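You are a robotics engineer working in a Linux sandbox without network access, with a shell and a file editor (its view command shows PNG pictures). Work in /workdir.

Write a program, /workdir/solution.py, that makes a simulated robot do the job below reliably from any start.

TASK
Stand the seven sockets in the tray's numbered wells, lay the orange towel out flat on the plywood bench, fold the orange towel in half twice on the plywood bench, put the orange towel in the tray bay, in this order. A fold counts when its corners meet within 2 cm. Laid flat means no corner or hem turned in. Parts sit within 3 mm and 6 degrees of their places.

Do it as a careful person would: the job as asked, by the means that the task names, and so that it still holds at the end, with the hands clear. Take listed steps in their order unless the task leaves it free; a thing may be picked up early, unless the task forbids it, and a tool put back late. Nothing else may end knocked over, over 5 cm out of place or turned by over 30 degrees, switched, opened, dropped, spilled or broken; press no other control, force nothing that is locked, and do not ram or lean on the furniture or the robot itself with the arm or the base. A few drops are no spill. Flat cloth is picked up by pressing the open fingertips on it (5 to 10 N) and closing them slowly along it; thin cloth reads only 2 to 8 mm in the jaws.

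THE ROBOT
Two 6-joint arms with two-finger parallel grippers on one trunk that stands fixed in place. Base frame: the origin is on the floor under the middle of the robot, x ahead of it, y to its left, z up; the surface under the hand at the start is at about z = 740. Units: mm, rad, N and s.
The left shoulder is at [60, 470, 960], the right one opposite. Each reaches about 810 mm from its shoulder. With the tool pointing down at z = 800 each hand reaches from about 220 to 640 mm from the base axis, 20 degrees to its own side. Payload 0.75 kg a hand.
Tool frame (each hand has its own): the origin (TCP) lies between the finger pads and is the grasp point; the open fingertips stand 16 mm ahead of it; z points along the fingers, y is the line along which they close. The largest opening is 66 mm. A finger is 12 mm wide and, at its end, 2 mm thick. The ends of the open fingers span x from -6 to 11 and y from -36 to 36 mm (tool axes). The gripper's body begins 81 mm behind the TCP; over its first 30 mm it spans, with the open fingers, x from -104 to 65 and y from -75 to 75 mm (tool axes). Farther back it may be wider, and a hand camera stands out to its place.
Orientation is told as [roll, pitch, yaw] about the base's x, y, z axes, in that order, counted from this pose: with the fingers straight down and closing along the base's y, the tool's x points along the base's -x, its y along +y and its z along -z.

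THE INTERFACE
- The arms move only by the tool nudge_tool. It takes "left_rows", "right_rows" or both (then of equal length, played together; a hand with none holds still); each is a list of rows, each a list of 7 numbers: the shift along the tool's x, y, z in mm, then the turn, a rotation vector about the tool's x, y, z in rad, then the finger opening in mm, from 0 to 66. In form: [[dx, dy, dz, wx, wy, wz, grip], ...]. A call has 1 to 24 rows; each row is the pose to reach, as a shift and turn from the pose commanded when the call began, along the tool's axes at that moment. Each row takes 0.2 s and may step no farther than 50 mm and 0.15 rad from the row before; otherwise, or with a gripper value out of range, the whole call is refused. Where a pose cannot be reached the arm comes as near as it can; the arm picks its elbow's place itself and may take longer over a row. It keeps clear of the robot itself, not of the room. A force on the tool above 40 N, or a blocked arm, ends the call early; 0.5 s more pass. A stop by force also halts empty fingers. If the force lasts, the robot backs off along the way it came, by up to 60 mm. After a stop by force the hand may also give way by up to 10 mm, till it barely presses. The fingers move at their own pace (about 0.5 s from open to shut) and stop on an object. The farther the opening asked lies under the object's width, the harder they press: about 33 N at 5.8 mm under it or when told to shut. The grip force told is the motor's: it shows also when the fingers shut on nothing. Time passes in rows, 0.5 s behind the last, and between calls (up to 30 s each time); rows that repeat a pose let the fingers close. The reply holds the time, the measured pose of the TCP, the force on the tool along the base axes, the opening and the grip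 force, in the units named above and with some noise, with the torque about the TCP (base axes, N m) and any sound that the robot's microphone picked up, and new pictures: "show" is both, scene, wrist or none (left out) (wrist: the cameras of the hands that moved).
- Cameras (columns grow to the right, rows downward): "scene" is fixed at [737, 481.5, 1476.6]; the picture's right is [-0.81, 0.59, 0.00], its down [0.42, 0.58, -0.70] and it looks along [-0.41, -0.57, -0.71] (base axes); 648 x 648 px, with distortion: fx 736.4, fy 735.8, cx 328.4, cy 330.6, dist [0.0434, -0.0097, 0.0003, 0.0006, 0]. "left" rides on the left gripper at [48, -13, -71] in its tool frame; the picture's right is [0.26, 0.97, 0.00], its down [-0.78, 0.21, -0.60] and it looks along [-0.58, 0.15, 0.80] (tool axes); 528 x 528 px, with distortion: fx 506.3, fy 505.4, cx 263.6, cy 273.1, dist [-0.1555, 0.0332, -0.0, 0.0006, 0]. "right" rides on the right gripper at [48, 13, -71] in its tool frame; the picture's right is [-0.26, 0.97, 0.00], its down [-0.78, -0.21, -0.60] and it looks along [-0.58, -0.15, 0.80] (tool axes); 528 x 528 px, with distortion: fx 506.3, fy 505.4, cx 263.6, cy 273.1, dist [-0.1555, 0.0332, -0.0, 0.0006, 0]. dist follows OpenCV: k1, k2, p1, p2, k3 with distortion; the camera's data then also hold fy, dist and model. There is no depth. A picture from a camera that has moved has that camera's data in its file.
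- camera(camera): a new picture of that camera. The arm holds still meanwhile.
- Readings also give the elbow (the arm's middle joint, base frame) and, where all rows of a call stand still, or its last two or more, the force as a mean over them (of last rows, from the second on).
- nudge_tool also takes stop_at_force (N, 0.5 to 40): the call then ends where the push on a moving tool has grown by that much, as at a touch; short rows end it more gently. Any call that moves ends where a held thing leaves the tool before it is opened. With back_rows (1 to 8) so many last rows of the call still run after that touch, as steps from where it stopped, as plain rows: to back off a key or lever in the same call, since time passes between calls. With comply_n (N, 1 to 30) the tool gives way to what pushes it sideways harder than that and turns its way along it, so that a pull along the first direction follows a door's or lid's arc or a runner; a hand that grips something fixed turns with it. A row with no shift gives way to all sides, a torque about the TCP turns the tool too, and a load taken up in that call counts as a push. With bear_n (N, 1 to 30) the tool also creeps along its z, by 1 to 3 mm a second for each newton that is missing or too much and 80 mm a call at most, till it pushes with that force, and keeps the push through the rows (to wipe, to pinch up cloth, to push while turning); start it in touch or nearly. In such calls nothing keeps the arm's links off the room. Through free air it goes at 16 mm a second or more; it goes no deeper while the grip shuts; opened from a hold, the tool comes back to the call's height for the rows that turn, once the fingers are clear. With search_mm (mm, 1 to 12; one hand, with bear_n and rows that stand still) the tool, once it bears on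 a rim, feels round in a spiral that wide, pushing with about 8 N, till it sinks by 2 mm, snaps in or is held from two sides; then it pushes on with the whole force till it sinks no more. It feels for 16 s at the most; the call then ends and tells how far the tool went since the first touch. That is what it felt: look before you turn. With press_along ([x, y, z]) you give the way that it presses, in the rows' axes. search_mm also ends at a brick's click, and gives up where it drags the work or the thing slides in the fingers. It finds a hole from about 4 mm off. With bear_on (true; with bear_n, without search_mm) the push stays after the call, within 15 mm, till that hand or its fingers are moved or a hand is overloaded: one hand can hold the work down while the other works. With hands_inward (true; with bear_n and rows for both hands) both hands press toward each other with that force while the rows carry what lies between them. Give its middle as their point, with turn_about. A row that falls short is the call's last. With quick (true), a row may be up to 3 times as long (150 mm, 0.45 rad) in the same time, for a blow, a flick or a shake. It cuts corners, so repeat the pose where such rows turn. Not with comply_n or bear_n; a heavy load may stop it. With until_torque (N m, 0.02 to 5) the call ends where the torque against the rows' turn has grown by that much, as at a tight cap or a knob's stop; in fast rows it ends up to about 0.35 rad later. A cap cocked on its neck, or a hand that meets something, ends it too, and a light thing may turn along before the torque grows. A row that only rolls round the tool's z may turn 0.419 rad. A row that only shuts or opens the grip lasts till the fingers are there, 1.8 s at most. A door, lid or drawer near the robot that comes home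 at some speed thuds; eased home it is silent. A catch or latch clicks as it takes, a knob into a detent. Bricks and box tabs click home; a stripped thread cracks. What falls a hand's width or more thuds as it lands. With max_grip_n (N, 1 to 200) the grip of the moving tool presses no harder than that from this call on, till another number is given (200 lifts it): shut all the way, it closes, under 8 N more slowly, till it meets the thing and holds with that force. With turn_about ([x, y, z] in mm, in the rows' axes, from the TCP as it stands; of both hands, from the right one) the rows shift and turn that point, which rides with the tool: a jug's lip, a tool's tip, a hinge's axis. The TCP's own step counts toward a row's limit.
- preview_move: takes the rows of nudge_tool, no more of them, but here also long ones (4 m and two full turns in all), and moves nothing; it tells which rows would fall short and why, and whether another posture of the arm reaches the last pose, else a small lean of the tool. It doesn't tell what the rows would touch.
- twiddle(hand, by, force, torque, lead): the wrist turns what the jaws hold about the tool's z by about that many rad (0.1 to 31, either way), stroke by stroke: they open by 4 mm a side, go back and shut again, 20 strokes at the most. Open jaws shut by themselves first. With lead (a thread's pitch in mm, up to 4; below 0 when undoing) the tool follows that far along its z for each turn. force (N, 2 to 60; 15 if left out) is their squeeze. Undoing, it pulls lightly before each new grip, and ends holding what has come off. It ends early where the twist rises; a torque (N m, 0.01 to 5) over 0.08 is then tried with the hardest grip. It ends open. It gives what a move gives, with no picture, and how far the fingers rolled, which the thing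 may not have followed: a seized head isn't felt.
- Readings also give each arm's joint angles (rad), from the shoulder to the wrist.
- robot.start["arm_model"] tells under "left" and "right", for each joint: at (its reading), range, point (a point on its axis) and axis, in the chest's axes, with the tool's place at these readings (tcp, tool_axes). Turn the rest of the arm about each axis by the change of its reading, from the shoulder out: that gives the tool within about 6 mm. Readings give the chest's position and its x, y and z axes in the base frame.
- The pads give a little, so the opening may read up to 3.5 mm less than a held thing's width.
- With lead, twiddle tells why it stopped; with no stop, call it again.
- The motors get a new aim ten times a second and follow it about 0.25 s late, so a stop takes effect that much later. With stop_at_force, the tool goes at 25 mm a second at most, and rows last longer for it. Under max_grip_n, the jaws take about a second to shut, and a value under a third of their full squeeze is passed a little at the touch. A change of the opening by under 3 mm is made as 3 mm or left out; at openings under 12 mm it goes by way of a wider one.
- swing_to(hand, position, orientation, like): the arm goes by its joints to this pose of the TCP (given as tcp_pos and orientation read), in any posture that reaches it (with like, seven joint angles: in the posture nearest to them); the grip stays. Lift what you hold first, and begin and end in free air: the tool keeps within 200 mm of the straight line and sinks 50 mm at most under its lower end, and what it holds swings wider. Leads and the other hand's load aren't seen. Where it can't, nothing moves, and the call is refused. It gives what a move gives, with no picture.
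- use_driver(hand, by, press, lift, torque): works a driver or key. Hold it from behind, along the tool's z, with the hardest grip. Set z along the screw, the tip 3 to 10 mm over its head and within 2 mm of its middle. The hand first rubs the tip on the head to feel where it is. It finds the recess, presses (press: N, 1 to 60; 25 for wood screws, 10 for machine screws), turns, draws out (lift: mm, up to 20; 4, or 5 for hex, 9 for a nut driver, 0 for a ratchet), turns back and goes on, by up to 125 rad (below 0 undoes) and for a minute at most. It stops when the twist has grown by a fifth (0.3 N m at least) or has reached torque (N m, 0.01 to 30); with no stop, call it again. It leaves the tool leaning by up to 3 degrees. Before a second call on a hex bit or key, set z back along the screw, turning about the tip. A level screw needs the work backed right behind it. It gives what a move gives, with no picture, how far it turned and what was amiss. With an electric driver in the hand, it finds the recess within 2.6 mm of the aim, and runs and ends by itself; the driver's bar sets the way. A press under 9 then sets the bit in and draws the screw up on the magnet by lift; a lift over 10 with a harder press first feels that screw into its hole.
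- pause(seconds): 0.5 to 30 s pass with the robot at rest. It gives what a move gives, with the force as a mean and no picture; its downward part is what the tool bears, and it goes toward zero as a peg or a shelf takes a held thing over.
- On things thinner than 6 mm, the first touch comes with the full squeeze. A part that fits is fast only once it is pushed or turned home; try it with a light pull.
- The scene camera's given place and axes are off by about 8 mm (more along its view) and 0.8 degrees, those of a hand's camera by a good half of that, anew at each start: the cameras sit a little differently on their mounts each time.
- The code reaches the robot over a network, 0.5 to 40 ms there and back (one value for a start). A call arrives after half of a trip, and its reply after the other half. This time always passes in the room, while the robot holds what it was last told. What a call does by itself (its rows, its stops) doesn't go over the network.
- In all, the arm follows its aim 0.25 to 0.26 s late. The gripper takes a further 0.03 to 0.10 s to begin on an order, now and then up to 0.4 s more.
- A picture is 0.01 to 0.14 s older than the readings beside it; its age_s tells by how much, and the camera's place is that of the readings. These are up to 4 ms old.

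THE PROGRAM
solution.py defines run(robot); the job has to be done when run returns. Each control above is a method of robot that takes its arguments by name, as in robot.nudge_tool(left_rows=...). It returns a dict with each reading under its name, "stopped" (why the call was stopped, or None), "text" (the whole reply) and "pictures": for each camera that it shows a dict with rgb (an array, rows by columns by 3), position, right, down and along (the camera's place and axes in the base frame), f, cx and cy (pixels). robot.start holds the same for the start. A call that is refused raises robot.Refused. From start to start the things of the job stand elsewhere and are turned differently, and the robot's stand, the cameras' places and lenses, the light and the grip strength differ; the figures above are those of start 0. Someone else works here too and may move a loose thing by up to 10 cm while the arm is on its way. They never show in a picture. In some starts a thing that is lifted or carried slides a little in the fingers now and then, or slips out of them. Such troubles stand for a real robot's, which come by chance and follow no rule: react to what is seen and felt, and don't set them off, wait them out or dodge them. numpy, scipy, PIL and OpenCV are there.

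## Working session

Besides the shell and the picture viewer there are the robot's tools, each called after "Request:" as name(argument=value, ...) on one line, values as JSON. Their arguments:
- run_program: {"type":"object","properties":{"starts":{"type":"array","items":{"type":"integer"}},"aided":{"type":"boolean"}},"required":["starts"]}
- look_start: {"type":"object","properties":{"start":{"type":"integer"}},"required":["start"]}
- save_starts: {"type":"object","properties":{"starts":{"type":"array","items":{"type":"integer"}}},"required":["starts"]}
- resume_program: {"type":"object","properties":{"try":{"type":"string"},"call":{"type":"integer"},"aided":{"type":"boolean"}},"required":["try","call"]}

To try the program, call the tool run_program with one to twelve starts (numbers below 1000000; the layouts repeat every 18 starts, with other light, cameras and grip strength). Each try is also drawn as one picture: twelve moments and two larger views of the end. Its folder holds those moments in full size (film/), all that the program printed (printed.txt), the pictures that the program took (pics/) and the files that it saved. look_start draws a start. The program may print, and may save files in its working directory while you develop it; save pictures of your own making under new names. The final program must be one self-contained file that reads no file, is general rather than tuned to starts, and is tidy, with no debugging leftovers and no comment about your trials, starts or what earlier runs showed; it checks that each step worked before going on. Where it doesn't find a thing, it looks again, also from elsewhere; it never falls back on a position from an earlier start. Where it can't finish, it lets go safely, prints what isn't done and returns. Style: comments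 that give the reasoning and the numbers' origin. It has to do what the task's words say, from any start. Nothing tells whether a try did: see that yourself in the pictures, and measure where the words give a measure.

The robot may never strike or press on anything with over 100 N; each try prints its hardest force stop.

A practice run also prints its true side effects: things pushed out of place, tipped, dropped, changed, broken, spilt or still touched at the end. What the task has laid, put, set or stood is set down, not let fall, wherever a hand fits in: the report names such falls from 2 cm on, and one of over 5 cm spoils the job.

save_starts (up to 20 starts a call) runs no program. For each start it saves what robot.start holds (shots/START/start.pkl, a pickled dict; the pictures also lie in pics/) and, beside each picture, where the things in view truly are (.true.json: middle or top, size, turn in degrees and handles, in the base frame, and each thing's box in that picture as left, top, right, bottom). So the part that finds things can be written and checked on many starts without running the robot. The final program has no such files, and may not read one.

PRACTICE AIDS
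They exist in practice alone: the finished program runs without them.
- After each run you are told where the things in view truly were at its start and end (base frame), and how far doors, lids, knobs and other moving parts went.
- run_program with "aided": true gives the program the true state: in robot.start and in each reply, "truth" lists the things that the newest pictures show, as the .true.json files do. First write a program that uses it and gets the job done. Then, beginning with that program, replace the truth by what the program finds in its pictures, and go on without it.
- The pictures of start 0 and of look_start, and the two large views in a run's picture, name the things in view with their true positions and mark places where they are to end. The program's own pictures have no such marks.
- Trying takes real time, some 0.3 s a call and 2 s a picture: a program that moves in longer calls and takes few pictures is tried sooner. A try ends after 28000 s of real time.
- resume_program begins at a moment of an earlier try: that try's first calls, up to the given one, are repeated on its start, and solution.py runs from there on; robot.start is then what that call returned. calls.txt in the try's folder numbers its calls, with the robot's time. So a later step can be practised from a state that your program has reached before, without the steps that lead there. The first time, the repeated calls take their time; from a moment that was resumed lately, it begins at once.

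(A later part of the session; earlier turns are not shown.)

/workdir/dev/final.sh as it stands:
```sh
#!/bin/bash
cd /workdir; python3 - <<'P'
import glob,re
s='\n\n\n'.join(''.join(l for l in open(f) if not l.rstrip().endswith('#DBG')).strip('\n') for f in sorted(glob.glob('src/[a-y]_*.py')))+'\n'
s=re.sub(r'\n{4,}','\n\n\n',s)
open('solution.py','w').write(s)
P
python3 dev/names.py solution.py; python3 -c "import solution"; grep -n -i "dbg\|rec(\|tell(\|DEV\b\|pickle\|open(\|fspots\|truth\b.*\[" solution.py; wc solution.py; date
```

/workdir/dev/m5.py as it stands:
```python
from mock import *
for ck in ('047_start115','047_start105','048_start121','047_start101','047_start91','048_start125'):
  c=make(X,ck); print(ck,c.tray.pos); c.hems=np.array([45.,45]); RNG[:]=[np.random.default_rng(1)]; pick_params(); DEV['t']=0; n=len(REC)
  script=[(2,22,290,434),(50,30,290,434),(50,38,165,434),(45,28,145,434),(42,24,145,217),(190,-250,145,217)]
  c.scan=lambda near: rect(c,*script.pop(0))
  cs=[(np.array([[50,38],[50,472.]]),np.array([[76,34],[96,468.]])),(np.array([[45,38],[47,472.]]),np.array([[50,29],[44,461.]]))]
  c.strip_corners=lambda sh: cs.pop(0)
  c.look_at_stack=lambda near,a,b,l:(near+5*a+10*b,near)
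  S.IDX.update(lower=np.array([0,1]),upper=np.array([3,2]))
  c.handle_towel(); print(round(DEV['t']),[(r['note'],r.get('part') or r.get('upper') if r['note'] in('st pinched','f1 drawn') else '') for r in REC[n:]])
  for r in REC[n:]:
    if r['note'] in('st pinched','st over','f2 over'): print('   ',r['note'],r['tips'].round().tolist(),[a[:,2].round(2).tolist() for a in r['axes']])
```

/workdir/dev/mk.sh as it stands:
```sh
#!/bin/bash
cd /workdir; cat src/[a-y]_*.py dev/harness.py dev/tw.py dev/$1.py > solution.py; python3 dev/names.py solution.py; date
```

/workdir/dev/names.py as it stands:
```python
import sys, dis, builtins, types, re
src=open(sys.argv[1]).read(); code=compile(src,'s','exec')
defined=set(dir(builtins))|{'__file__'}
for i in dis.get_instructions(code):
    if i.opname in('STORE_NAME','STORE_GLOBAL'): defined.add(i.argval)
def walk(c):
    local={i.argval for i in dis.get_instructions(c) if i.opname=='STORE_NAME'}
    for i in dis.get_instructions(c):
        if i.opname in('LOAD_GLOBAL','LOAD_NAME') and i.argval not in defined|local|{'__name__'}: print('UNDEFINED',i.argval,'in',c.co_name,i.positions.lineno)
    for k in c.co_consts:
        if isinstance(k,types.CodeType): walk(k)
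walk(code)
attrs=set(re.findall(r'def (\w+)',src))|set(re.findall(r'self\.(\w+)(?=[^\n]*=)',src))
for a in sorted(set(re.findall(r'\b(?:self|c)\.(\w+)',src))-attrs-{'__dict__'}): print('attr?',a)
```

```bash
cd /workdir; sed -n 625,960p src/f_towel.py; cat src/g_job.py
```

```text
    def upset(self, shape):
        """Lift the towel by its top layer alone, so that any folds fall open, and lay it on the free bench."""
        inward = [unit(shape.middle - point) for point in shape.ring[::40]]
        places = [(shape.middle, heading(k * np.pi / 4)) for k in range(4)]
        places += [(point + 45 * way, way) for point, way in zip(shape.ring[::40], inward)]
        self.random.shuffle(places)
        self.steps, self.let_go_at = [], []
        for point, along in places:
            for arm in self.arms[::-1]:
                # The layers' height is not known: the fingers feel their way down from above them.
                pose = self.pinch_pose(arm, at(point, BENCH + 30), along, opening=44.0)
                if pose and self.clearance((pose[0] - 18 * UP, pose[1]), 44.0, self.in_wells()) > 3:
                    if self.pinch(arm, pose, 44.0, 7.0):
                        self.sweep({arm: [(at(point, BENCH + 200), lean_and_yaw(pose[1])[1])]})
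                    return self.give_up_hold()
        raise Stuck("the towel lies out of reach")

    # ---- folding ----

    def look_at_stack(self, near, a, b, layers):
        """stacked_corners and the close picture that shows them; another is taken if the first is not clear."""
        near = at(near, self.tray.ground(near + 40 * (a + b)) + layers * LAYER)
        for inward, distance in ((25, 240), (25, 330), (70, 280)):
            arm = self.look_down(near + inward * (a + b), distance)
            if arm:
                view = self.look(arm)
                top, outer = stacked_corners(view, self.tray, near, a, b)
                if top is not None:
                    return top, outer, view
        return None, near, None

    def strip_corners(self, shape):
        """The left and right corner of the once folded towel's lower layer, and those of its upper one.

        They are measured like spot. Where the upper layer hides a lower hem, that lies where it was
        last seen; where it hides one end, that is a towel's length from the other.
        """
        ahead, leftward = heading(self.tray.yaw), heading(self.tray.yaw + np.pi / 2)
        stacks = [self.look_at_stack(tip.point, ahead, -arm.side * leftward, 2) for arm, tip in zip(self.arms, shape.corners())]
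        if any(top is None for top, _, _ in stacks):
            return None
        upper, lower = (np.array([self.measure(stack[k])[:2] for stack in stacks]) for k in (0, 1))
        shows = (upper - lower) * [[1, 1], [1, -1]] > 2.5
        self.hems = lower[:, 0] = np.where(shows[:, 0], lower[:, 0], np.maximum(self.hems, lower[:, 0]))
        for k, sign in ((0, 1), (1, -1)):
            if not shows[k, 1]:
                lower[k, 1] = sign * max(sign * lower[k, 1], sign * lower[1 - k, 1] - LONG + 1)
        return lower, upper

    def laying_axes(self, arm, point, way, roll=0.12):
        """How to hold an end that is to fall along way: with the finger on that side raised by roll, or as near to that as may be."""
        rolls = sorted(np.arange(-0.6, 0.13, 0.06), key=lambda other: abs(other - roll))
        poses = (self.rolled_pose(arm, point, way, other, 8.0, yaw=lean_and_yaw(arm.goal[1])[1]) for other in rolls)
        return next((pose[1] for pose in poses if pose), arm.goal[1])

    def steer(self, tips, axes=None):
        """Bring fingertips to points, allowing for the lag that their last move left.

        The hands lean out from the given (or present) axes as far as reach demands. What two hands lag towards
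        each other is the pull of the hem, and is left alone.
        """
        lags, axes = {arm: arm.goal[0] - arm.pose[0] for arm in tips}, axes or {arm: arm.pose[1] for arm in tips}
        sideways, paths = np.mean([lag[1] for lag in lags.values()]), {}
        for arm, lag in lags.items():
            tip, outwards = tips[arm] + [lag[0], sideways, lag[2]], np.cross(heading(arm.outward(tips[arm])), UP)
            leant = [turn(lean * outwards) @ arm.goal[1] @ arm.pose[1].T @ axes[arm] for lean in np.arange(0, 0.6, 0.02)]
            turned = next((a for a in leant if arm.reaches(tip - TIP * a[:, 2], a, 8)), leant[0])
            paths[arm] = arm.glide(arm.goal, (tip - TIP * turned[:, 2], turned), 16)
        return self.play({arm: path + path[-1:] for arm, path in paths.items()})

    def let_fall(self, arms, way, opening):
        """Open the fingers; the one behind stays where it is, and the held end falls along way."""
        grips = np.r_[np.linspace(16, opening, 6), [opening] * 3]
        paths = {arm: [(arm.goal[0] + (grip - arm.gap) / 2 * way, arm.goal[1]) for grip in grips] for arm in arms}
        self.play(paths, {arm: grips for arm in arms})
        self.lift_off(*arms)

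    def lay_hem(self, goals, stages, opening):
        """Draw the held hem towards the robot until the fingertips are at goals (measured like spot), and let it fall.

        stages tell how far before its goal and how high a hand passes. It never sinks faster than it
        draws back, or slack would gather and push the hem out when it is let go. The left hand, at full
        stretch, may sag by 10 mm, and keeps a little higher. True if the hem was not lost.
        """
        ahead = heading(self.tray.yaw)
        axes = {arm: self.laying_axes(arm, self.spot(*goal, 12), -ahead) for arm, goal in goals.items()}
        for before, height in stages:
            if self.steer({arm: self.spot(x + before, y, height + 5 * (arm is self.left)) for arm, (x, y) in goals.items()}, axes):
                return self.give_up_hold()
        rec(self, 'hem over', goals={arm.name: goal for arm, goal in goals.items()})  #DBG
        self.let_fall(self.arms, -ahead, opening + 8)
        rec(self, 'hem laid')  #DBG
        return True

    def fold_across(self, ends):
        """Fold a towel that is held by a long hem across, but stop short, so that both hems show. True if done.

        The left hand does not reach the far hem of the flat towel. So the towel is hung from its near
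        hem and laid down forwards, and the held half is drawn back over the other.
        """
        side, ahead = SIDE + 8, heading(self.tray.yaw)
        hold = self.hang_over_edge(ends, side)
        if hold is None:
            return self.give_up_hold()
        # The upper hem must land where the left hand can take it again, the lower one about 40 mm short of that.
        upper = next((x for x in range(86, 70, -4) if self.end_pose(self.left, self.spot(x + 10, side, 9), ahead, NARROW, 3.0)), 70)
        lower, (yaws, span) = max(upper - 43, 35), hold
        # Drawn 135 mm high, the free hem trails the fingertips by 200 mm.
        if self.abreast(yaws, (65, 200, span), (190, 175, span), (lower + 185, 145, span), side=side) or self.steer(
                {arm: self.spot(lower + 200 + 5 * arm.side, self.measure(arm.tip)[1], 135) for arm in self.arms}):
            return self.give_up_hold()
        self.wait(0.5)
        if self.abreast(yaws, (lower + 165, 108, span), (upper + 98, 80, span), side=side):
            return self.give_up_hold()
        rec(self, 'f1 drawn', lower=lower, upper=upper)  #DBG
        self.hems = np.full(2, float(lower))
        return self.lay_hem({arm: (upper + 28, self.measure(arm.tip)[1] + 5) for arm in self.arms}, ((34, 48), (14, 32), (0, 23)), WIDE)

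    def take_upper_hem(self, lower, upper):
        """Pinch the upper layer's hem alone, by its ends. True if both hands hold it.

        The finger before the hem must be low enough to catch it, yet not so low that it drags the
        lower layer along. One layer reads 2.7 mm; what a hand finds in its jaws corrects its next try.
        """
        a, b = (self.spot(*corner, LAYER + 3) for corner in upper)
        way = np.cross(UP, unit(b - a))
        for arm, corner, overhang in zip(self.arms, (a, b), lower[:, 1] - upper[:, 1]):
            insets = (np.clip(arm.side * overhang + 18, HEM_INSET, 38), HEM_INSET, 18, 12)
            poses = (self.end_pose(arm, corner + arm.side * inset * unit(b - a), way, NARROW, self.drops[arm]) for inset in insets)
            pose = next(filter(None, poses), None)
            if pose is None:
                return False
            if not self.pinch(arm, pose, NARROW, 5.0, way) or arm.gap > 4.3:
                self.drops[arm] = np.clip(self.drops[arm] - 1.5 * np.sign(arm.gap - 2.7), 0, 3.5)
                rec(self, 'al missed', arm=arm.name)  #DBG
                return False
        rec(self, 'al pinched')  #DBG
        return True

    def lay_anew(self, lower, upper):
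        """Lift the upper layer off the lower, which it would drag along, and lay its corners on the lower ones."""
        rec(self, 'al start', upper=upper, lower=lower, wanted=lower + DRIFT + SET_OFF)  #DBG
        if not self.take_upper_hem(lower, upper):
            return self.give_up_hold()
        goals, lifted = {}, {}
        for arm, corner, place in zip(self.arms, upper, lower + DRIFT + SET_OFF):
            x, y, _ = self.measure(arm.tip)
            goals[arm], lifted[arm] = (place[0] + TAIL, y + place[1] - corner[1]), self.spot(x + 12, y, 42)
        if self.steer(lifted):
            return self.give_up_hold()
        self.hems = lower[:, 0] + DRIFT[:, 0]
        return self.lay_hem(goals, ((55, 66), (32, 46), (13, 29), (0, 20)), NARROW)

    def fold_along(self, shape, lower, upper):
        """Lay the right end of the folded strip on its left end.

        It is carried low: hanging high from one point, its sides would curl into a tube.
        """
        arm, (left, right) = self.right, (self.spot(*corner) for corner in (lower + upper) / 2)
        way = unit(left - right)
        across, stagger = np.cross(way, UP), abs(lower[1, 1] - upper[1, 1])
        end = right + 45 * across - stagger / 2 * way
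        end = shape.ring[np.linalg.norm(shape.ring - end, axis=1).argmin()]
        opening = max(38.0, stagger + 26)       # the finger that stays must be on both layers
        pose = self.end_pose(arm, end, way, opening, 8.0, 0.31)
        if pose is None or not self.pinch(arm, pose, opening, 10.0, way) or arm.gap < 3.4:     # one layer reads 2.7
            rec(self, 'f2 missed')  #DBG
            return self.give_up_hold()
        rec(self, 'f2 pinched', opening=opening, end=self.measure(end))  #DBG
        hold, yaw = at(arm.tip, BENCH), lean_and_yaw(pose[1])[1]
        # The end lands about 5 mm farther out and along than the fingers hold it.
        goal = left + ((hold - right) @ across - 5) * across - ((hold - right) @ way + 5) * way
        if self.sweep({arm: [(hold + 25 * way + 55 * UP, yaw), (hold + 55 * way + 70 * UP, yaw), (goal - 90 * way + 70 * UP, yaw)]}):
            return self.give_up_hold()
        # Fingers that point back along the cloth bend it less, and so shift its layers less. Where
        # reach forces them askew of that, the end bunches up and lands short, by up to 10 mm.
        askew = norm(self.laying_axes(arm, goal + 22 * UP, way, -0.5)[:, 2] + np.sin(0.5) * way + np.cos(0.5) * UP)
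        goal = goal + np.interp(askew, (0.17, 0.62), (0, 10)) * way
        axes = {arm: self.laying_axes(arm, goal + 22 * UP, way, -0.5)}
        if any(self.steer({arm: goal - k * way + z * UP}, axes) for k, z in ((50, 52), (22, 38), (0, 30))):
            return self.give_up_hold()
        rec(self, 'f2 over', goal=self.measure(goal))  #DBG
        self.let_fall([arm], way, opening + 8)
        rec(self, 'f2 laid')  #DBG

    def bay_goal(self, arm, inset):
        """Where a hand lays the packet's open end, held at inset from its hems: on that hand's side of the bay."""
        return self.tray.place(BAY_X + arm.side * (inset - SHORT / 4), arm.side * 64, TRAY_FLOOR)

    def take_packet(self, shape, deeper):
        """Pinch the packet's open end. Returns the hand, its inset and the way into the cloth; or None.

        Held close to the corners, none of these can droop and be tucked under. The jaws open wide, to
        gather the bottom layer too, which stops short of the others; deeper moves them further in.
        """
        a, b, c, d = (tip.point for tip in shape.corners())
        way = unit(b + c - a - d)
        for arm, over, opening, inset in product(self.arms, (0.6, 0.45), (OPEN, 62.0, 56.0), (35, 25)):
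            goal = self.bay_goal(arm, inset)
            pose = self.end_pose(arm, a + inset * unit(d - a) + deeper * way, way, opening, 14.0, 0.5, over)
            if pose and arm.holding_pose(goal, 0, arm.outward(goal), most=0.5):
                held = self.pinch(arm, pose, opening, 10.0, way, over)
                rec(self, 'st pinched', inset=inset, over=over, opening=opening)  #DBG
                return (arm, inset, way) if held else None
        return None

    def stow(self, arm, inset, way):
        """Carry the held packet into the bay. The right hand has to turn it about for that.

        Returns the gap between the fingers just before they let go, or None if the hold was lost.
        """
        goal, trailing = self.bay_goal(arm, inset), heading(self.tray.yaw - arm.side * np.pi / 2)
        start, yaw = at(arm.tip, BENCH), lean_and_yaw(arm.goal[1])[1]
        route = [(start + 30 * way + 90 * UP, yaw), (start + 60 * way + 265 * UP, yaw)]
        yaw += bearing(trailing) - bearing(way)
        # The packet hangs with its middle under the hand. Its fold touches down near the bay's end,
        # and the hand comes down on an arc round it, leaning along the bay so as not to turn it.
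        back = trailing + arm.side * 0.28 * heading(self.tray.yaw)
        arc = [(goal + k * back + z * UP, yaw) for k, z in ((160, 255), (160, 230), (160, 182), (143, 157), (104, 130), (67, 88), (42, 56))]
        if self.sweep({arm: route + arc[:1]}) or self.sweep({arm: arc[1:]}, 100, bearing(trailing)):
            return self.give_up_hold()
        # Drawn along for a little, held as they were picked up, the layers all come taut and lie as they did.
        # The held end stays just high enough for the bottom layer to unfurl before it meets the floor.
        axes = {arm: self.laying_axes(arm, goal + 30 * UP, -trailing, -0.55)}
        if any(self.steer({arm: goal + k * back + z * UP}, axes) for k, z in ((22, 34), (0, 31))):
            return self.give_up_hold()
        rec(self, 'st over')  #DBG
        gap = arm.gap
        self.let_fall([arm], -trailing, 50.0)
        rec(self, 'st laid')  #DBG
        return gap

    # ---- the steps of the job, each checked ----

    def lay_flat(self):
        """Spread the towel until it lies flat, and lay its upper half roughly on the lower."""
        self.steps, self.let_go_at = [], []
        for _ in range(SPREADS):
            shape = self.scan(self.spot(170, 230))
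            dbg('STATE heap', shape.area / LONG / SHORT, self.steps)  #DBG
            if not (shape.is_flat() and self.hem_poses(shape)):
                self.spread(shape)
                continue
            self.steps, self.let_go_at = [], []
            rec(self, 'f1 start', outline=fspots(self, [t.point for t in shape.corners()]))  #DBG
            if self.fold_across(self.take_hem(shape)):
                return
        raise Stuck(f"it does not lie flat after {SPREADS} steps")

    def fold_twice(self, limit):
        """Bring the first fold's corners together, and make the second fold.

        Returns the packet's outline and how far apart its corners lie.
        """
        folded, layings = None, 0
        for _ in range(9):
            shape = self.scan(self.spot(120, 240))
            dbg('STATE strip', shape.area / LONG / SHORT)  #DBG
            if folded and shape.fits(LONG / 2, SHORT / 2, 35, 40, 32):
                return shape, self.packet_spread(shape, *folded)
            corners = shape.fits(LONG, SHORT / 2, 30, (30, 60), 40) and self.strip_corners(shape)
            rec(self, 'al seen', seen=corners, outline=fspots(self, [t.point for t in shape.corners()]))  #DBG
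            if not corners:
                raise Stuck("a fold is spoilt")
            offsets, folded = corners[1] - corners[0], None
            dbg('OFF', offsets.ravel())  #DBG
            # The upper hem can be taken alone only where it stops short of the lower.
            if offsets[:, 0].max() > 13 and layings < 5:
                layings += 1
                self.lay_anew(*corners)
            elif np.linalg.norm(offsets, axis=1).max() < limit and shape.fits(LONG, SHORT / 2, 30, (30, limit), 40):
                rec(self, 'f2 start')  #DBG
                self.fold_along(shape, *corners)
                folded = corners
            else:
                break
        raise Stuck(f"the first fold's corners stay about {np.linalg.norm(offsets, axis=1).max():.0f} mm apart")

    def packet_spread(self, shape, lower, upper):
        """How far apart the twice folded towel's corners lie.

        Those of the bottom layers lie where they did in the strip. The top one shows, and the one
        under it shows by its left hem.
        """
        ahead, leftward = heading(self.tray.yaw), heading(self.tray.yaw + np.pi / 2)
        top, outer, _ = self.look_at_stack(shape.corners()[0].point, ahead, -leftward, 4)
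        if top is None:
            raise Stuck("the folded towel's top corner does not show")
        top, outer = self.measure(top)[:2], self.measure(outer)[:2]
        corners = np.array([lower[0], upper[0], (top[0] + upper[1, 0] - lower[1, 0], outer[1]), top])
        if corners[:, 0].min() > outer[0]:      # some layer has that outermost hem
            corners[2, 0] = outer[0]
        corners = np.maximum(corners, outer)
        rec(self, 'packet seen', top=top, outer=outer, est=corners, outline=fspots(self, [t.point for t in shape.corners()]))  #DBG
        return farthest_apart(corners)

    def put_away(self, shape):
        """Lay the packet in the bay. Returns how far apart its corners then lie."""
        # Freshly gathered, four layers read 12 mm or more, and 10 once their weight has drawn them flat.
        # If the bottom one is barely in the jaws, they read 1 to 3 mm less.
        for least, deeper in ((11.5, 0), (11.5, 4), (10.5, 6), (8.0, 4)):
            hold = self.take_packet(shape, deeper)
            gap = self.stow(*hold) if hold and hold[0].gap > least else self.give_up_hold()
            shape = self.scan(self.tray.pos if gap else self.spot(120, 140))
            dbg('STATE bay', shape.area / LONG / SHORT, gap)  #DBG
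            if not shape.fits(LONG / 2, SHORT / 2, 45, 40, 32):
                break
            if gap:
                spread = self.spread_in_bay(shape, hold[0].side)
                return spread if gap > 9.6 else max(spread, 25.0)       # the bottom layer, which does not show, has fallen short
        raise Stuck("the folded towel did not get into the bay whole")

    def spread_in_bay(self, shape, side):
        """How far apart the corners of the packet lie, which are on this side of the bay (1: left)."""
        ahead, leftward = side * heading(self.tray.yaw), side * heading(self.tray.yaw + np.pi / 2)
        top, outer, view = self.look_at_stack(shape.corners()[1 - side].point, ahead, -leftward, 4)
        rec(self, 'bay seen', top=None if top is None else self.measure(top), outer=self.measure(outer), outline=fspots(self, [t.point for t in shape.corners()]))  #DBG
        # The packet's top, 30 mm over the bench, is mapped a little too large.
        if (np.abs(self.tray.local(shape.ring) - [BAY_X, 0, 0])[:, :2] > BAY_HALF + 12).any():
            raise Stuck("the towel hangs out of the bay")
        if top is None:
            raise Stuck("the towel's top corner does not show in the bay")
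        # Where the top layer reaches out farthest, it hides the others, whose long hems lie about 10 mm inside.
        hidden = np.hypot(max(abs((top - outer) @ ahead), 10.0), (top - outer) @ leftward)
        return max(hidden, farthest_apart([top] + jutting_corners(view, self.tray, top)))


# ======================================================================================
# The job
# ======================================================================================

STEPS = ("stand the sockets in their wells", "lay the towel out flat", "fold the towel twice", "put the towel in the bay")
# How far apart the towel's corners may seem in each attempt at folding it. The task allows 20 mm
# and the pictures are good to about 2; the fewer attempts are left, the less is asked.
LIMITS = (18.0, 18.5, 19.0, 19.0, 19.5, 20.0, 45.0)
PATIENCE = 3600.0       # seconds after which the next attempt is the last; one takes about 650


class Job(SocketWork, TowelWork):
    """Does the steps in their order, and keeps a list of those still to do."""

    def __init__(self, robot):
        super().__init__(robot)
        self.undone = STEPS

    def fold_and_stow(self, limit):
        """One attempt at the towel. Returns the most that its corners lay apart, which is within limit."""
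        self.undone = STEPS[1:]
        self.lay_flat()
        self.undone = STEPS[2:]
        packet, folded = self.fold_twice(limit)
        if folded > limit:
            raise Stuck(f"folded, its corners lie about {folded:.0f} mm apart")
        self.undone = STEPS[3:]
        stowed = self.put_away(packet)
        if stowed > limit:
            raise Stuck(f"in the bay, its corners lie about {stowed:.0f} mm apart")
        return max(folded, stowed)

    def keep_sockets(self):
        """The towel brushes past the tray: see that the sockets still stand, and stand again any that do not."""
        self.review_wells()
        dbg('KEEP', self.unseated())  #DBG
        if self.unseated():
            self.stand_sockets()

    def handle_towel(self):
        """Spread, fold and stow the towel. A fold that is not good enough is shaken out and made anew."""
        for limit in LIMITS:
            limit = LIMITS[-1] if self.time > PATIENCE else limit
            try:
                return self.fold_and_stow(limit)
            except Stuck as trouble:
                if limit == LIMITS[-1]:
                    raise
                print(f"Beginning the towel again after {self.time:.0f} s: {trouble}.")
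            self.give_up_hold()
            self.undone = STEPS[1:]
            self.upset(self.scan(self.spot(140, 100)))
            with suppress(Stuck):       # the towel may only hide a socket; the last check tells
                self.keep_sockets()

    def work(self):
        self.calibrate()
        self.stand_sockets()
        self.park(*self.arms)
        spread = self.handle_towel()
        self.undone = STEPS[:1]
        self.keep_sockets()
        self.undone = STEPS[2:3]
        if spread > 20:
            raise Stuck(f"the towel is in the bay, but its corners lie about {spread:.0f} mm apart")
        print(f"Done: the sockets stand in their wells, and the towel lies in the bay with its corners within about {spread:.0f} mm.")

    def withdraw(self):
        """Set down whatever a hand still holds, and take the hands clear."""
        for arm in self.arms:
            if arm.grip == 0 and arm.gap > 15:      # a socket: the folded towel reads less
                self.shift(arm, (BENCH + GRASP_HEIGHT - arm.tip[2]) * UP, step=8, stop_at_force=8)
                self.let_go(arm, arm.gap + 14)
        self.give_up_hold()
        self.park(*self.arms)


def run(robot):
    job = Job(robot)
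    try:
        job.work()
    except Exception as trouble:    # whatever it is, the hands still have to let go
        print(f"Not done: {'; '.join(job.undone)} ({trouble}).")
    job.withdraw()
```

```bash
cd /workdir; sed -i 's/c.look_at_stack=lambda near,a,b,l:(near+5\*a+10\*b,near)/c.look_at_stack=lambda near,a,b,l:(near+5*a+10*b,near,None); S.jutting_corners=lambda v,t,top:[]/' dev/m5.py; dev/mk.sh t19; cd dev; timeout 400 python3 m5.py 2>&1 | grep -v "^STATE\|^OFF" | cut -c1-220 | tail -40; cd ..; dev/final.sh
```

```text
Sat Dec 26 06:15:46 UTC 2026
047_start115 [503.2  21.6 740. ]
153 [('f1 start', ''), ('f1 drawn', 82), ('hem over', ''), ('hem laid', ''), ('al seen', ''), ('al start', ''), ('al pinched', ''), ('hem over', ''), ('hem laid', ''), ('al seen', ''), ('f2 start', ''), ('f2 pinched', ''
    f2 over [[80.0, -522.0, 274.0], [87.0, 69.0, 30.0]] [[0.24, -0.07, -0.97], [-0.0, -0.46, -0.89]]
    st pinched [[80.0, -522.0, 274.0], [78.0, 79.0, 5.0]] [[0.24, -0.07, -0.97], [0.0, -0.56, -0.83]]
    st over [[80.0, -522.0, 274.0], [313.0, -81.0, 39.0]] [[0.24, -0.07, -0.97], [0.06, 0.51, -0.86]]
047_start105 [503.2  66.3 740. ]
157 [('f1 start', ''), ('f1 drawn', 86), ('hem over', ''), ('hem laid', ''), ('al seen', ''), ('al start', ''), ('al pinched', ''), ('hem over', ''), ('hem laid', ''), ('al seen', ''), ('f2 start', ''), ('f2 pinched', ''
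    f2 over [[78.0, -476.0, 274.0], [87.0, 69.0, 30.0]] [[0.24, -0.07, -0.97], [-0.01, -0.46, -0.89]]
    st pinched [[78.0, 78.0, 7.0], [84.0, 322.0, 274.0]] [[0.35, -0.53, -0.77], [0.24, 0.07, -0.97]]
    st over [[238.0, -209.0, 39.0], [84.0, 322.0, 274.0]] [[-0.0, -0.51, -0.86], [0.24, 0.07, -0.97]]
048_start121 [502.6  82.4 740. ]
157 [('f1 start', ''), ('f1 drawn', 86), ('hem over', ''), ('hem laid', ''), ('al seen', ''), ('al start', ''), ('al pinched', ''), ('hem over', ''), ('hem laid', ''), ('al seen', ''), ('f2 start', ''), ('f2 pinched', ''
    f2 over [[76.0, -458.0, 274.0], [87.0, 69.0, 30.0]] [[0.24, -0.07, -0.97], [-0.01, -0.46, -0.89]]
    st pinched [[78.0, 78.0, 6.0], [90.0, 339.0, 274.0]] [[0.11, -0.56, -0.82], [0.24, 0.07, -0.97]]
    st over [[237.0, -209.0, 39.0], [90.0, 339.0, 274.0]] [[-0.01, -0.51, -0.86], [0.24, 0.07, -0.97]]
047_start101 [552.2 125.3 740. ]
155 [('f1 start', ''), ('f1 drawn', 86), ('hem over', ''), ('hem laid', ''), ('al seen', ''), ('al start', ''), ('al pinched', ''), ('hem over', ''), ('hem laid', ''), ('al seen', ''), ('f2 start', ''), ('f2 pinched', ''
    f2 over [[33.0, -420.0, 274.0], [88.0, 70.0, 30.0]] [[0.24, -0.07, -0.97], [0.03, -0.46, -0.89]]
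    st pinched [[78.0, 78.0, 6.0], [28.0, 378.0, 274.0]] [[0.07, -0.56, -0.82], [0.24, 0.07, -0.97]]
    st over [[237.0, -209.0, 39.0], [28.0, 378.0, 274.0]] [[0.0, -0.51, -0.86], [0.24, 0.07, -0.97]]
047_start91 [507.1 220.9 740. ]
   unreachable right [77. 41. 41.] let_fall
154 [('f1 start', ''), ('f1 drawn', 86), ('hem over', ''), ('hem laid', ''), ('al seen', ''), ('al start', ''), ('al pinched', ''), ('hem over', ''), ('hem laid', ''), ('al seen', ''), ('f2 start', ''), ('f2 pinched', ''
    f2 over [[74.0, -320.0, 274.0], [87.0, 60.0, 30.0]] [[0.24, -0.07, -0.97], [0.65, -0.32, -0.69]]
    st pinched [[78.0, 79.0, 5.0], [86.0, 477.0, 274.0]] [[-0.01, -0.56, -0.83], [0.24, 0.07, -0.97]]
    st over [[238.0, -209.0, 39.0], [86.0, 477.0, 274.0]] [[-0.01, -0.51, -0.86], [0.24, 0.07, -0.97]]
048_start125 [560.6 171.3 740. ]
   unreachable right [318. 296. 150.] park
   unreachable right [80. 40. 43.] let_fall
154 [('f1 start', ''), ('f1 drawn', 86), ('hem over', ''), ('hem laid', ''), ('al seen', ''), ('al start', ''), ('al pinched', ''), ('hem over', ''), ('hem laid', ''), ('al seen', ''), ('f2 start', ''), ('f2 pinched', ''
    f2 over [[20.0, -370.0, 274.0], [87.0, 64.0, 30.0]] [[0.24, -0.07, -0.97], [0.43, -0.42, -0.8]]
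    st pinched [[78.0, 78.0, 5.0], [30.0, 428.0, 274.0]] [[-0.01, -0.56, -0.83], [0.24, 0.07, -0.97]]
    st over [[237.0, -209.0, 39.0], [30.0, 428.0, 274.0]] [[-0.01, -0.51, -0.86], [0.24, 0.07, -0.97]]
  2420  17787 133216 solution.py
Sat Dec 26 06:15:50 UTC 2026
```

```bash
cd /workdir; cp solution.py solution_066.py; for s in 541 562 583 600 621 632; do echo $s $((s%18)); done
```

```text
541 1
562 4
583 7
600 6
621 9
632 2
```

Request:
run_program(starts=[541,562,583,600,621,632])

```text
start 541: the program ran to its end; ended at 758 s after 428 calls; force stops 2, the hardest at 40 N; side effects: none; picture: runs/066_start541/film.png
truly, at the start (base frame, mm): eleven millimetre socket middle [325.0, -152.0, 758.0], turned 41.0 degrees; thirteen millimetre socket middle [272.0, 320.0, 759.0], turned -174.0 degrees; fifteen millimetre socket middle [273.0, 426.0, 760.0], turned 55.0 degrees; seventeen millimetre socket middle [322.0, 289.0, 760.0], turned 128.0 degrees; nineteen millimetre socket middle [371.0, 16.0, 761.0], turned -147.0 degrees; twenty-two millimetre socket middle [329.0, 212.0, 762.0], turned 25.0 degrees; twenty-four millimetre socket middle [307.0, 53.0, 762.0], turned 67.0 degrees; orange towel middle [518.0, -94.0, 760.0], its own corners [[552.0, -121.0, 743.0], [616.0, -29.0, 743.0], [364.0, -40.0, 743.0], [504.0, -233.0, 749.0]], 28% lying open; plywood bench top [600.0, 60.0, 740.0], turned 90.0 degrees; tray bay top [527.0, 223.0, 748.0], turned -90.0 degrees; call-out tray middle [502.0, 223.0, 760.0], turned -90.0 degrees
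truly, at the end (base frame, mm): eleven millimetre socket middle [402.0, 345.0, 766.0], turned 71.0 degrees; thirteen millimetre socket middle [402.0, 313.0, 767.0], turned -162.0 degrees; fifteen millimetre socket middle [402.0, 279.0, 768.0], turned 10.0 degrees; seventeen millimetre socket middle [402.0, 242.0, 768.0], turned 127.0 degrees; nineteen millimetre socket middle [402.0, 201.0, 769.0], turned -131.0 degrees; twenty-two millimetre socket middle [402.0, 159.0, 770.0], turned 16.0 degrees; twenty-four millimetre socket middle [403.0, 113.0, 770.0], turned 84.0 degrees; orange towel middle [514.0, 224.0, 762.0], its own corners [[469.0, 334.0, 769.0], [462.0, 332.0, 763.0], [460.0, 346.0, 755.0], [456.0, 342.0, 751.0]], 25% lying open; plywood bench top [600.0, 60.0, 740.0], turned 90.0 degrees; tray bay top [528.0, 223.0, 748.0], turned -90.0 degrees; red tape gun middle [459.0, 469.0, 769.0], turned 2.0 degrees; blue t-shirt middle [476.0, -543.0, 768.0], its own corners (two of the hem, then the upper outer ends) [[391.0, -544.0, 741.0], [502.0, -506.0, 741.0], [375.0, -683.0, 748.0], [429.0, -422.0, 741.0]], the middle of its top edge [619.0, -607.0, 742.0], 21% lying open; call-out tray middle [502.0, 223.0, 760.0], turned -90.0 degrees; brown carton right bottom flap middle [370.0, 640.0, 744.0], turned to -0.0 degrees (shut 90.0, open 0.0); brown carton right wall middle [455.0, 640.0, 744.0], turned to 2.0 degrees (shut 90.0, open 0.0); brown carton back bottom flap middle [366.0, 675.0, 751.0], turned to 0.0 degrees (shut 90.0, open 0.0)
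truly, parts that move: brown carton right bottom flap turns from 90 (shut) to 0 (open) degrees: -0 at the start, -0 to -0 on the way, -0 at the end; brown carton back bottom flap turns from 90 (shut) to 0 (open) degrees: 0 at the start, 0 to 0 on the way, 0 at the end; brown carton back wall turns from 90 (shut) to 0 (open) degrees: 178 at the start, 178 to 178 on the way, 178 at the end; brown carton right top flap turns from 90 (shut) to 0 (open) degrees: -0 at the start, -0 to -0 on the way, -0 at the end; brown carton right wall turns from 90 (shut) to 0 (open) degrees: 2 at the start, 2 to 2 on the way, 2 at the end
Done: the sockets stand in their wells, and the towel lies in the bay with its corners within about 17 mm.

start 562: the program ran to its end; ended at 668 s after 394 calls; force stops 1, the hardest at 40 N; side effects: none; picture: runs/066_start562/film.png
truly, at the start (base frame, mm): eleven millimetre socket middle [400.0, 28.0, 758.0], turned -14.0 degrees; thirteen millimetre socket middle [331.0, 235.0, 759.0], turned -43.0 degrees; fifteen millimetre socket middle [314.0, 100.0, 760.0], turned 10.0 degrees; seventeen millimetre socket middle [333.0, 284.0, 760.0], turned -132.0 degrees; nineteen millimetre socket middle [271.0, 298.0, 761.0], turned 128.0 degrees; twenty-two millimetre socket middle [335.0, -128.0, 762.0], turned -111.0 degrees; twenty-four millimetre socket middle [305.0, 41.0, 762.0], turned -142.0 degrees; orange towel middle [539.0, -111.0, 763.0], its own corners [[574.0, -137.0, 743.0], [617.0, -24.0, 743.0], [381.0, -112.0, 744.0], [555.0, -238.0, 743.0]], 25% lying open; plywood bench top [600.0, 60.0, 740.0], turned 90.0 degrees; tray bay top [527.0, 223.0, 748.0], turned -90.0 degrees; call-out tray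 middle [502.0, 223.0, 760.0], turned -90.0 degrees
truly, at the end (base frame, mm): eleven millimetre socket middle [404.0, 344.0, 766.0], turned 15.0 degrees; thirteen millimetre socket middle [404.0, 313.0, 767.0], turned -64.0 degrees; fifteen millimetre socket middle [403.0, 279.0, 768.0], turned 34.0 degrees; seventeen millimetre socket middle [405.0, 241.0, 768.0], turned -160.0 degrees; nineteen millimetre socket middle [403.0, 203.0, 769.0], turned 112.0 degrees; twenty-two millimetre socket middle [404.0, 160.0, 770.0], turned -96.0 degrees; twenty-four millimetre socket middle [404.0, 112.0, 770.0], turned -124.0 degrees; orange towel middle [516.0, 229.0, 762.0], its own corners [[461.0, 344.0, 764.0], [460.0, 343.0, 758.0], [466.0, 344.0, 753.0], [460.0, 335.0, 751.0]], 25% lying open; plywood bench top [600.0, 60.0, 740.0], turned 90.0 degrees; tray bay top [529.0, 224.0, 748.0], turned -90.0 degrees; red tape gun middle [458.0, 469.0, 769.0], turned 2.0 degrees; blue t-shirt middle [477.0, -542.0, 768.0], its own corners (two of the hem, then the upper outer ends) [[391.0, -543.0, 741.0], [502.0, -506.0, 741.0], [376.0, -683.0, 748.0], [429.0, -422.0, 741.0]], the middle of its top edge [619.0, -606.0, 742.0], 21% lying open; call-out tray middle [503.0, 224.0, 760.0], turned -90.0 degrees; brown carton right bottom flap middle [370.0, 640.0, 744.0], turned to -0.0 degrees (shut 90.0, open 0.0); brown carton right wall middle [455.0, 640.0, 744.0], turned to 2.0 degrees (shut 90.0, open 0.0); brown carton back bottom flap middle [366.0, 675.0, 751.0], turned to 0.0 degrees (shut 90.0, open 0.0)
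truly, parts that move: brown carton right bottom flap turns from 90 (shut) to 0 (open) degrees: -0 at the start, -0 to -0 on the way, -0 at the end; brown carton right wall turns from 90 (shut) to 0 (open) degrees: 2 at the start, 2 to 2 on the way, 2 at the end; brown carton back bottom flap turns from 90 (shut) to 0 (open) degrees: 0 at the start, 0 to 0 on the way, 0 at the end; brown carton back wall turns from 90 (shut) to 0 (open) degrees: 178 at the start, 178 to 178 on the way, 178 at the end; brown carton right top flap turns from 90 (shut) to 0 (open) degrees: -0 at the start, -0 to -0 on the way, -0 at the end
Done: the sockets stand in their wells, and the towel lies in the bay with its corners within about 14 mm.

start 583: the program ran to its end; ended at 3414 s after 1624 calls; force stops 0; side effects: none; picture: runs/066_start583/film.png
truly, at the start (base frame, mm): eleven millimetre socket middle [296.0, -11.0, 758.0], turned 20.0 degrees; thirteen millimetre socket middle [345.0, -321.0, 759.0], turned 14.0 degrees; fifteen millimetre socket middle [342.0, 53.0, 760.0], turned 80.0 degrees; seventeen millimetre socket middle [289.0, 154.0, 760.0], turned -101.0 degrees; nineteen millimetre socket middle [296.0, 104.0, 761.0], turned 170.0 degrees; twenty-two millimetre socket middle [310.0, -58.0, 762.0], turned -64.0 degrees; twenty-four millimetre socket middle [311.0, -169.0, 762.0], turned 144.0 degrees; orange towel middle [505.0, -298.0, 760.0], its own corners [[544.0, -317.0, 743.0], [581.0, -206.0, 743.0], [344.0, -308.0, 743.0], [519.0, -434.0, 743.0]], 27% lying open; plywood bench top [600.0, -140.0, 740.0], turned 90.0 degrees; tray bay top [527.0, 23.0, 748.0], turned -90.0 degrees; call-out tray middle [502.0, 23.0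, 760.0], turned -90.0 degrees; red tape gun middle [459.0, 269.0, 769.0], turned 2.0 degrees
truly, at the end (base frame, mm): eleven millimetre socket middle [403.0, 151.0, 766.0], turned 38.0 degrees; thirteen millimetre socket middle [403.0, 120.0, 767.0], turned 13.0 degrees; fifteen millimetre socket middle [403.0, 85.0, 768.0], turned 53.0 degrees; seventeen millimetre socket middle [404.0, 48.0, 768.0], turned -82.0 degrees; nineteen millimetre socket middle [404.0, 8.0, 769.0], turned 156.0 degrees; twenty-two millimetre socket middle [405.0, -35.0, 770.0], turned -67.0 degrees; twenty-four millimetre socket middle [405.0, -80.0, 770.0], turned 130.0 degrees; orange towel middle [398.0, -248.0, 764.0], its own corners [[484.0, -247.0, 745.0], [353.0, -206.0, 743.0], [372.0, -264.0, 751.0], [532.0, -302.0, 746.0]], 26% lying open; plywood bench top [600.0, -140.0, 740.0], turned 90.0 degrees; tray bay top [529.0, 32.0, 748.0], turned -89.0 degrees; red tape gun middle [459.0, 269.0, 769.0], turned 2.0 degrees
truly, parts that move: brown carton right wall turns from 90 (shut) to 0 (open) degrees: 2 at the start, 2 to 2 on the way, 2 at the end; brown carton back wall turns from 90 (shut) to 0 (open) degrees: 178 at the start, 178 to 178 on the way, 178 at the end; brown carton back top flap turns from 90 (shut) to 0 (open) degrees: 0 at the start, 0 to 0 on the way, 0 at the end; brown carton right bottom flap turns from 90 (shut) to 0 (open) degrees: -0 at the start, -0 to -0 on the way, -0 at the end; brown carton back bottom flap turns from 90 (shut) to 0 (open) degrees: 0 at the start, 0 to 0 on the way, 0 at the end; brown carton right top flap turns from 90 (shut) to 0 (open) degrees: -0 at the start, -0 to -0 on the way, -0 at the end; brown carton front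 bottom flap turns from 90 (shut) to 0 (open) degrees: 0 at the start, 0 to 0 on the way, 0 at the end
Beginning the towel again after 1173 s: it does not lie flat after 16 steps.
Beginning the towel again after 1459 s: the first fold's corners stay about 34 mm apart.
Beginning the towel again after 2222 s: the first fold's corners stay about 43 mm apart.
Beginning the towel again after 2699 s: the first fold's corners stay about 62 mm apart.
Beginning the towel again after 3212 s: the first fold's corners stay about 45 mm apart.
Not done: lay the towel out flat; fold the towel twice; put the towel in the bay (operands could not be broadcast together with shapes (637,1041) (637,1041) (650,1032) ).

start 600: the program ran to its end; ended at 677 s after 392 calls; force stops 0; side effects: none; picture: runs/066_start600/film.png
truly, at the start (base frame, mm): eleven millimetre socket middle [309.0, 125.0, 758.0], turned 42.0 degrees; thirteen millimetre socket middle [276.0, 412.0, 759.0], turned 93.0 degrees; fifteen millimetre socket middle [382.0, 35.0, 760.0], turned -45.0 degrees; seventeen millimetre socket middle [333.0, 316.0, 760.0], turned 82.0 degrees; nineteen millimetre socket middle [279.0, 198.0, 761.0], turned -52.0 degrees; twenty-two millimetre socket middle [443.0, 23.0, 762.0], turned 6.0 degrees; twenty-four millimetre socket middle [322.0, 60.0, 762.0], turned -122.0 degrees; orange towel middle [549.0, -105.0, 760.0], its own corners [[587.0, -119.0, 743.0], [613.0, -9.0, 743.0], [396.0, -135.0, 744.0], [596.0, -236.0, 743.0]], 26% lying open; plywood bench top [600.0, 60.0, 740.0], turned 90.0 degrees; tray bay top [527.0, 223.0, 748.0], turned -90.0 degrees; call-out tray middle [502.0, 223.0, 760.0], turned -90.0 degrees; red tape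 gun middle [459.0, 469.0, 769.0], turned 2.0 degrees
truly, at the end (base frame, mm): eleven millimetre socket middle [402.0, 344.0, 766.0], turned 75.0 degrees; thirteen millimetre socket middle [402.0, 314.0, 767.0], turned 56.0 degrees; fifteen millimetre socket middle [402.0, 280.0, 768.0], turned -22.0 degrees; seventeen millimetre socket middle [402.0, 242.0, 768.0], turned 53.0 degrees; nineteen millimetre socket middle [403.0, 203.0, 769.0], turned -54.0 degrees; twenty-two millimetre socket middle [402.0, 160.0, 770.0], turned 13.0 degrees; twenty-four millimetre socket middle [402.0, 113.0, 770.0], turned -111.0 degrees; orange towel middle [527.0, 229.0, 761.0], its own corners [[464.0, 331.0, 769.0], [474.0, 343.0, 762.0], [463.0, 345.0, 756.0], [463.0, 341.0, 751.0]], 26% lying open; plywood bench top [600.0, 60.0, 740.0], turned 90.0 degrees; tray bay top [527.0, 223.0, 748.0], turned -90.0 degrees; red tape gun middle [459.0, 469.0, 769.0], turned 2.0 degrees; blue t-shirt middle [476.0, -543.0, 768.0], its own corners (two of the hem, then the upper outer ends) [[391.0, -544.0, 741.0], [502.0, -506.0, 741.0], [375.0, -683.0, 748.0], [429.0, -422.0, 741.0]], the middle of its top edge [619.0, -607.0, 742.0], 21% lying open; call-out tray middle [502.0, 223.0, 760.0], turned -90.0 degrees; brown carton right bottom flap middle [370.0, 640.0, 744.0], turned to -0.0 degrees (shut 90.0, open 0.0); brown carton right wall middle [455.0, 640.0, 744.0], turned to 2.0 degrees (shut 90.0, open 0.0); brown carton back bottom flap middle [366.0, 675.0, 751.0], turned to 0.0 degrees (shut 90.0, open 0.0)
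truly, parts that move: brown carton right bottom flap turns from 90 (shut) to 0 (open) degrees: -0 at the start, -0 to -0 on the way, -0 at the end; brown carton right wall turns from 90 (shut) to 0 (open) degrees: 2 at the start, 2 to 2 on the way, 2 at the end; brown carton back bottom flap turns from 90 (shut) to 0 (open) degrees: 0 at the start, 0 to 0 on the way, 0 at the end; brown carton right top flap turns from 90 (shut) to 0 (open) degrees: -0 at the start, -0 to -0 on the way, -0 at the end; brown carton back wall turns from 90 (shut) to 0 (open) degrees: 178 at the start, 178 to 178 on the way, 178 at the end
Done: the sockets stand in their wells, and the towel lies in the bay with its corners within about 18 mm.

start 621: the program ran to its end; ended at 1369 s after 672 calls; force stops 1, the hardest at 40 N; side effects: none; picture: runs/066_start621/film.png
truly, at the start (base frame, mm): eleven millimetre socket middle [320.0, -47.0, 758.0], turned -1.0 degrees; thirteen millimetre socket middle [351.0, 20.0, 759.0], turned 75.0 degrees; fifteen millimetre socket middle [319.0, 305.0, 760.0], turned -106.0 degrees; seventeen millimetre socket middle [293.0, 234.0, 760.0], turned 136.0 degrees; nineteen millimetre socket middle [329.0, 135.0, 761.0], turned -87.0 degrees; twenty-two millimetre socket middle [328.0, 79.0, 762.0], turned -101.0 degrees; twenty-four millimetre socket middle [336.0, -106.0, 762.0], turned -81.0 degrees; orange towel middle [520.0, -82.0, 762.0], its own corners [[561.0, -103.0, 743.0], [600.0, 9.0, 743.0], [377.0, -105.0, 744.0], [582.0, -200.0, 743.0]], 25% lying open; plywood bench top [600.0, 60.0, 740.0], turned 90.0 degrees; tray bay top [527.0, 223.0, 748.0], turned -90.0 degrees; call-out tray middle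 [502.0, 223.0, 760.0], turned -90.0 degrees
truly, at the end (base frame, mm): eleven millimetre socket middle [403.0, 345.0, 766.0], turned 39.0 degrees; thirteen millimetre socket middle [403.0, 315.0, 767.0], turned 69.0 degrees; fifteen millimetre socket middle [403.0, 280.0, 768.0], turned -110.0 degrees; seventeen millimetre socket middle [403.0, 244.0, 768.0], turned 132.0 degrees; nineteen millimetre socket middle [403.0, 204.0, 769.0], turned -72.0 degrees; twenty-two millimetre socket middle [403.0, 160.0, 770.0], turned -98.0 degrees; twenty-four millimetre socket middle [403.0, 113.0, 770.0], turned -59.0 degrees; orange towel middle [520.0, 228.0, 762.0], its own corners [[453.0, 333.0, 751.0], [460.0, 343.0, 753.0], [459.0, 340.0, 762.0], [454.0, 330.0, 774.0]], 25% lying open; plywood bench top [600.0, 60.0, 740.0], turned 90.0 degrees; tray bay top [528.0, 224.0, 748.0], turned -90.0 degrees; red tape gun middle [459.0, 469.0, 769.0], turned 2.0 degrees; blue t-shirt middle [476.0, -543.0, 768.0], its own corners (two of the hem, then the upper outer ends) [[391.0, -544.0, 741.0], [502.0, -506.0, 741.0], [375.0, -683.0, 748.0], [429.0, -422.0, 741.0]], the middle of its top edge [619.0, -607.0, 742.0], 21% lying open; call-out tray middle [503.0, 224.0, 760.0], turned -90.0 degrees; brown carton right bottom flap middle [370.0, 640.0, 744.0], turned to -0.0 degrees (shut 90.0, open 0.0); brown carton back bottom flap middle [366.0, 675.0, 751.0], turned to 0.0 degrees (shut 90.0, open 0.0); brown carton right wall middle [455.0, 640.0, 744.0], turned to 2.0 degrees (shut 90.0, open 0.0)
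truly, parts that move: brown carton right bottom flap turns from 90 (shut) to 0 (open) degrees: -0 at the start, -0 to -0 on the way, -0 at the end; brown carton right wall turns from 90 (shut) to 0 (open) degrees: 2 at the start, 2 to 2 on the way, 2 at the end; brown carton back bottom flap turns from 90 (shut) to 0 (open) degrees: 0 at the start, 0 to 0 on the way, 0 at the end; brown carton right top flap turns from 90 (shut) to 0 (open) degrees: -0 at the start, -0 to -0 on the way, -0 at the end; brown carton back wall turns from 90 (shut) to 0 (open) degrees: 178 at the start, 178 to 178 on the way, 178 at the end; brown carton back top flap turns from 90 (shut) to 0 (open) degrees: 0 at the start, 0 to 0 on the way, 0 at the end
Beginning the towel again after 755 s: in the bay, its corners lie about 18 mm apart.
Done: the sockets stand in their wells, and the towel lies in the bay with its corners within about 17 mm.

start 632: the program ran to its end; ended at 1320 s after 805 calls; force stops 0; side effects: none; picture: runs/066_start632/film.png
truly, at the start (base frame, mm): eleven millimetre socket middle [325.0, -57.0, 758.0], turned 30.0 degrees; thirteen millimetre socket middle [354.0, 191.0, 759.0], turned 61.0 degrees; fifteen millimetre socket middle [308.0, 195.0, 760.0], turned 0.0 degrees; seventeen millimetre socket middle [377.0, 263.0, 760.0], turned -69.0 degrees; nineteen millimetre socket middle [338.0, 6.0, 761.0], turned 1.0 degrees; twenty-two millimetre socket middle [383.0, 71.0, 762.0], turned 100.0 degrees; twenty-four millimetre socket middle [395.0, -58.0, 762.0], turned -160.0 degrees; orange towel middle [556.0, -116.0, 761.0], its own corners [[589.0, -135.0, 743.0], [633.0, -26.0, 743.0], [396.0, -118.0, 745.0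], [583.0, -251.0, 743.0]], 27% lying open; plywood bench top [650.0, 10.0, 740.0], turned 90.0 degrees; tray bay top [577.0, 173.0, 748.0], turned -90.0 degrees; call-out tray middle [552.0, 173.0, 760.0], turned -90.0 degrees
truly, at the end (base frame, mm): eleven millimetre socket middle [361.0, 0.0, 758.0], turned 46.0 degrees; thirteen millimetre socket middle [453.0, 264.0, 767.0], turned 75.0 degrees; fifteen millimetre socket middle [452.0, 230.0, 768.0], turned -15.0 degrees; seventeen millimetre socket middle [453.0, 193.0, 768.0], turned -74.0 degrees; nineteen millimetre socket middle [452.0, 153.0, 769.0], turned 24.0 degrees; twenty-two millimetre socket middle [452.0, 109.0, 770.0], turned 98.0 degrees; twenty-four millimetre socket middle [452.0, 62.0, 770.0], turned -148.0 degrees; orange towel middle [556.0, -116.0, 761.0], its own corners [[589.0, -135.0, 743.0], [633.0, -26.0, 743.0], [396.0, -118.0, 745.0], [583.0, -251.0, 743.0]], 27% lying open; plywood bench top [650.0, 10.0, 740.0], turned 90.0 degrees; tray bay top [577.0, 173.0, 748.0], turned -90.0 degrees; call-out tray middle [552.0, 173.0, 760.0], turned -90.0 degrees; blue t-shirt middle [527.0, -592.0, 768.0], its own corners (two of the hem, then the upper outer ends) [[441.0, -593.0, 741.0], [552.0, -556.0, 741.0], [426.0, -733.0, 748.0], [479.0, -472.0, 741.0]], the middle of its top edge [669.0, -656.0, 742.0], 21% lying open
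truly, parts that move: brown carton back bottom flap turns from 90 (shut) to 0 (open) degrees: 0 at the start, 0 to 0 on the way, 0 at the end; brown carton back wall turns from 90 (shut) to 0 (open) degrees: 178 at the start, 178 to 178 on the way, 178 at the end; brown carton right top flap turns from 90 (shut) to 0 (open) degrees: -0 at the start, -0 to -0 on the way, -0 at the end; brown carton back top flap turns from 90 (shut) to 0 (open) degrees: 0 at the start, 0 to 0 on the way, 0 at the end; brown carton right bottom flap turns from 90 (shut) to 0 (open) degrees: -0 at the start, -0 to -0 on the way, -0 at the end; brown carton right wall turns from 90 (shut) to 0 (open) degrees: 2 at the start, 2 to 2 on the way, 2 at the end
  return _methods._mean(a, axis=axis, dtype=dtype,
  ret = ret.dtype.type(ret / rcount)
Not done: stand the sockets in their wells; lay the towel out flat; fold the towel twice; put the towel in the bay (sockets not in their wells: [11, 13, 15, 17, 19, 22, 24]).
```

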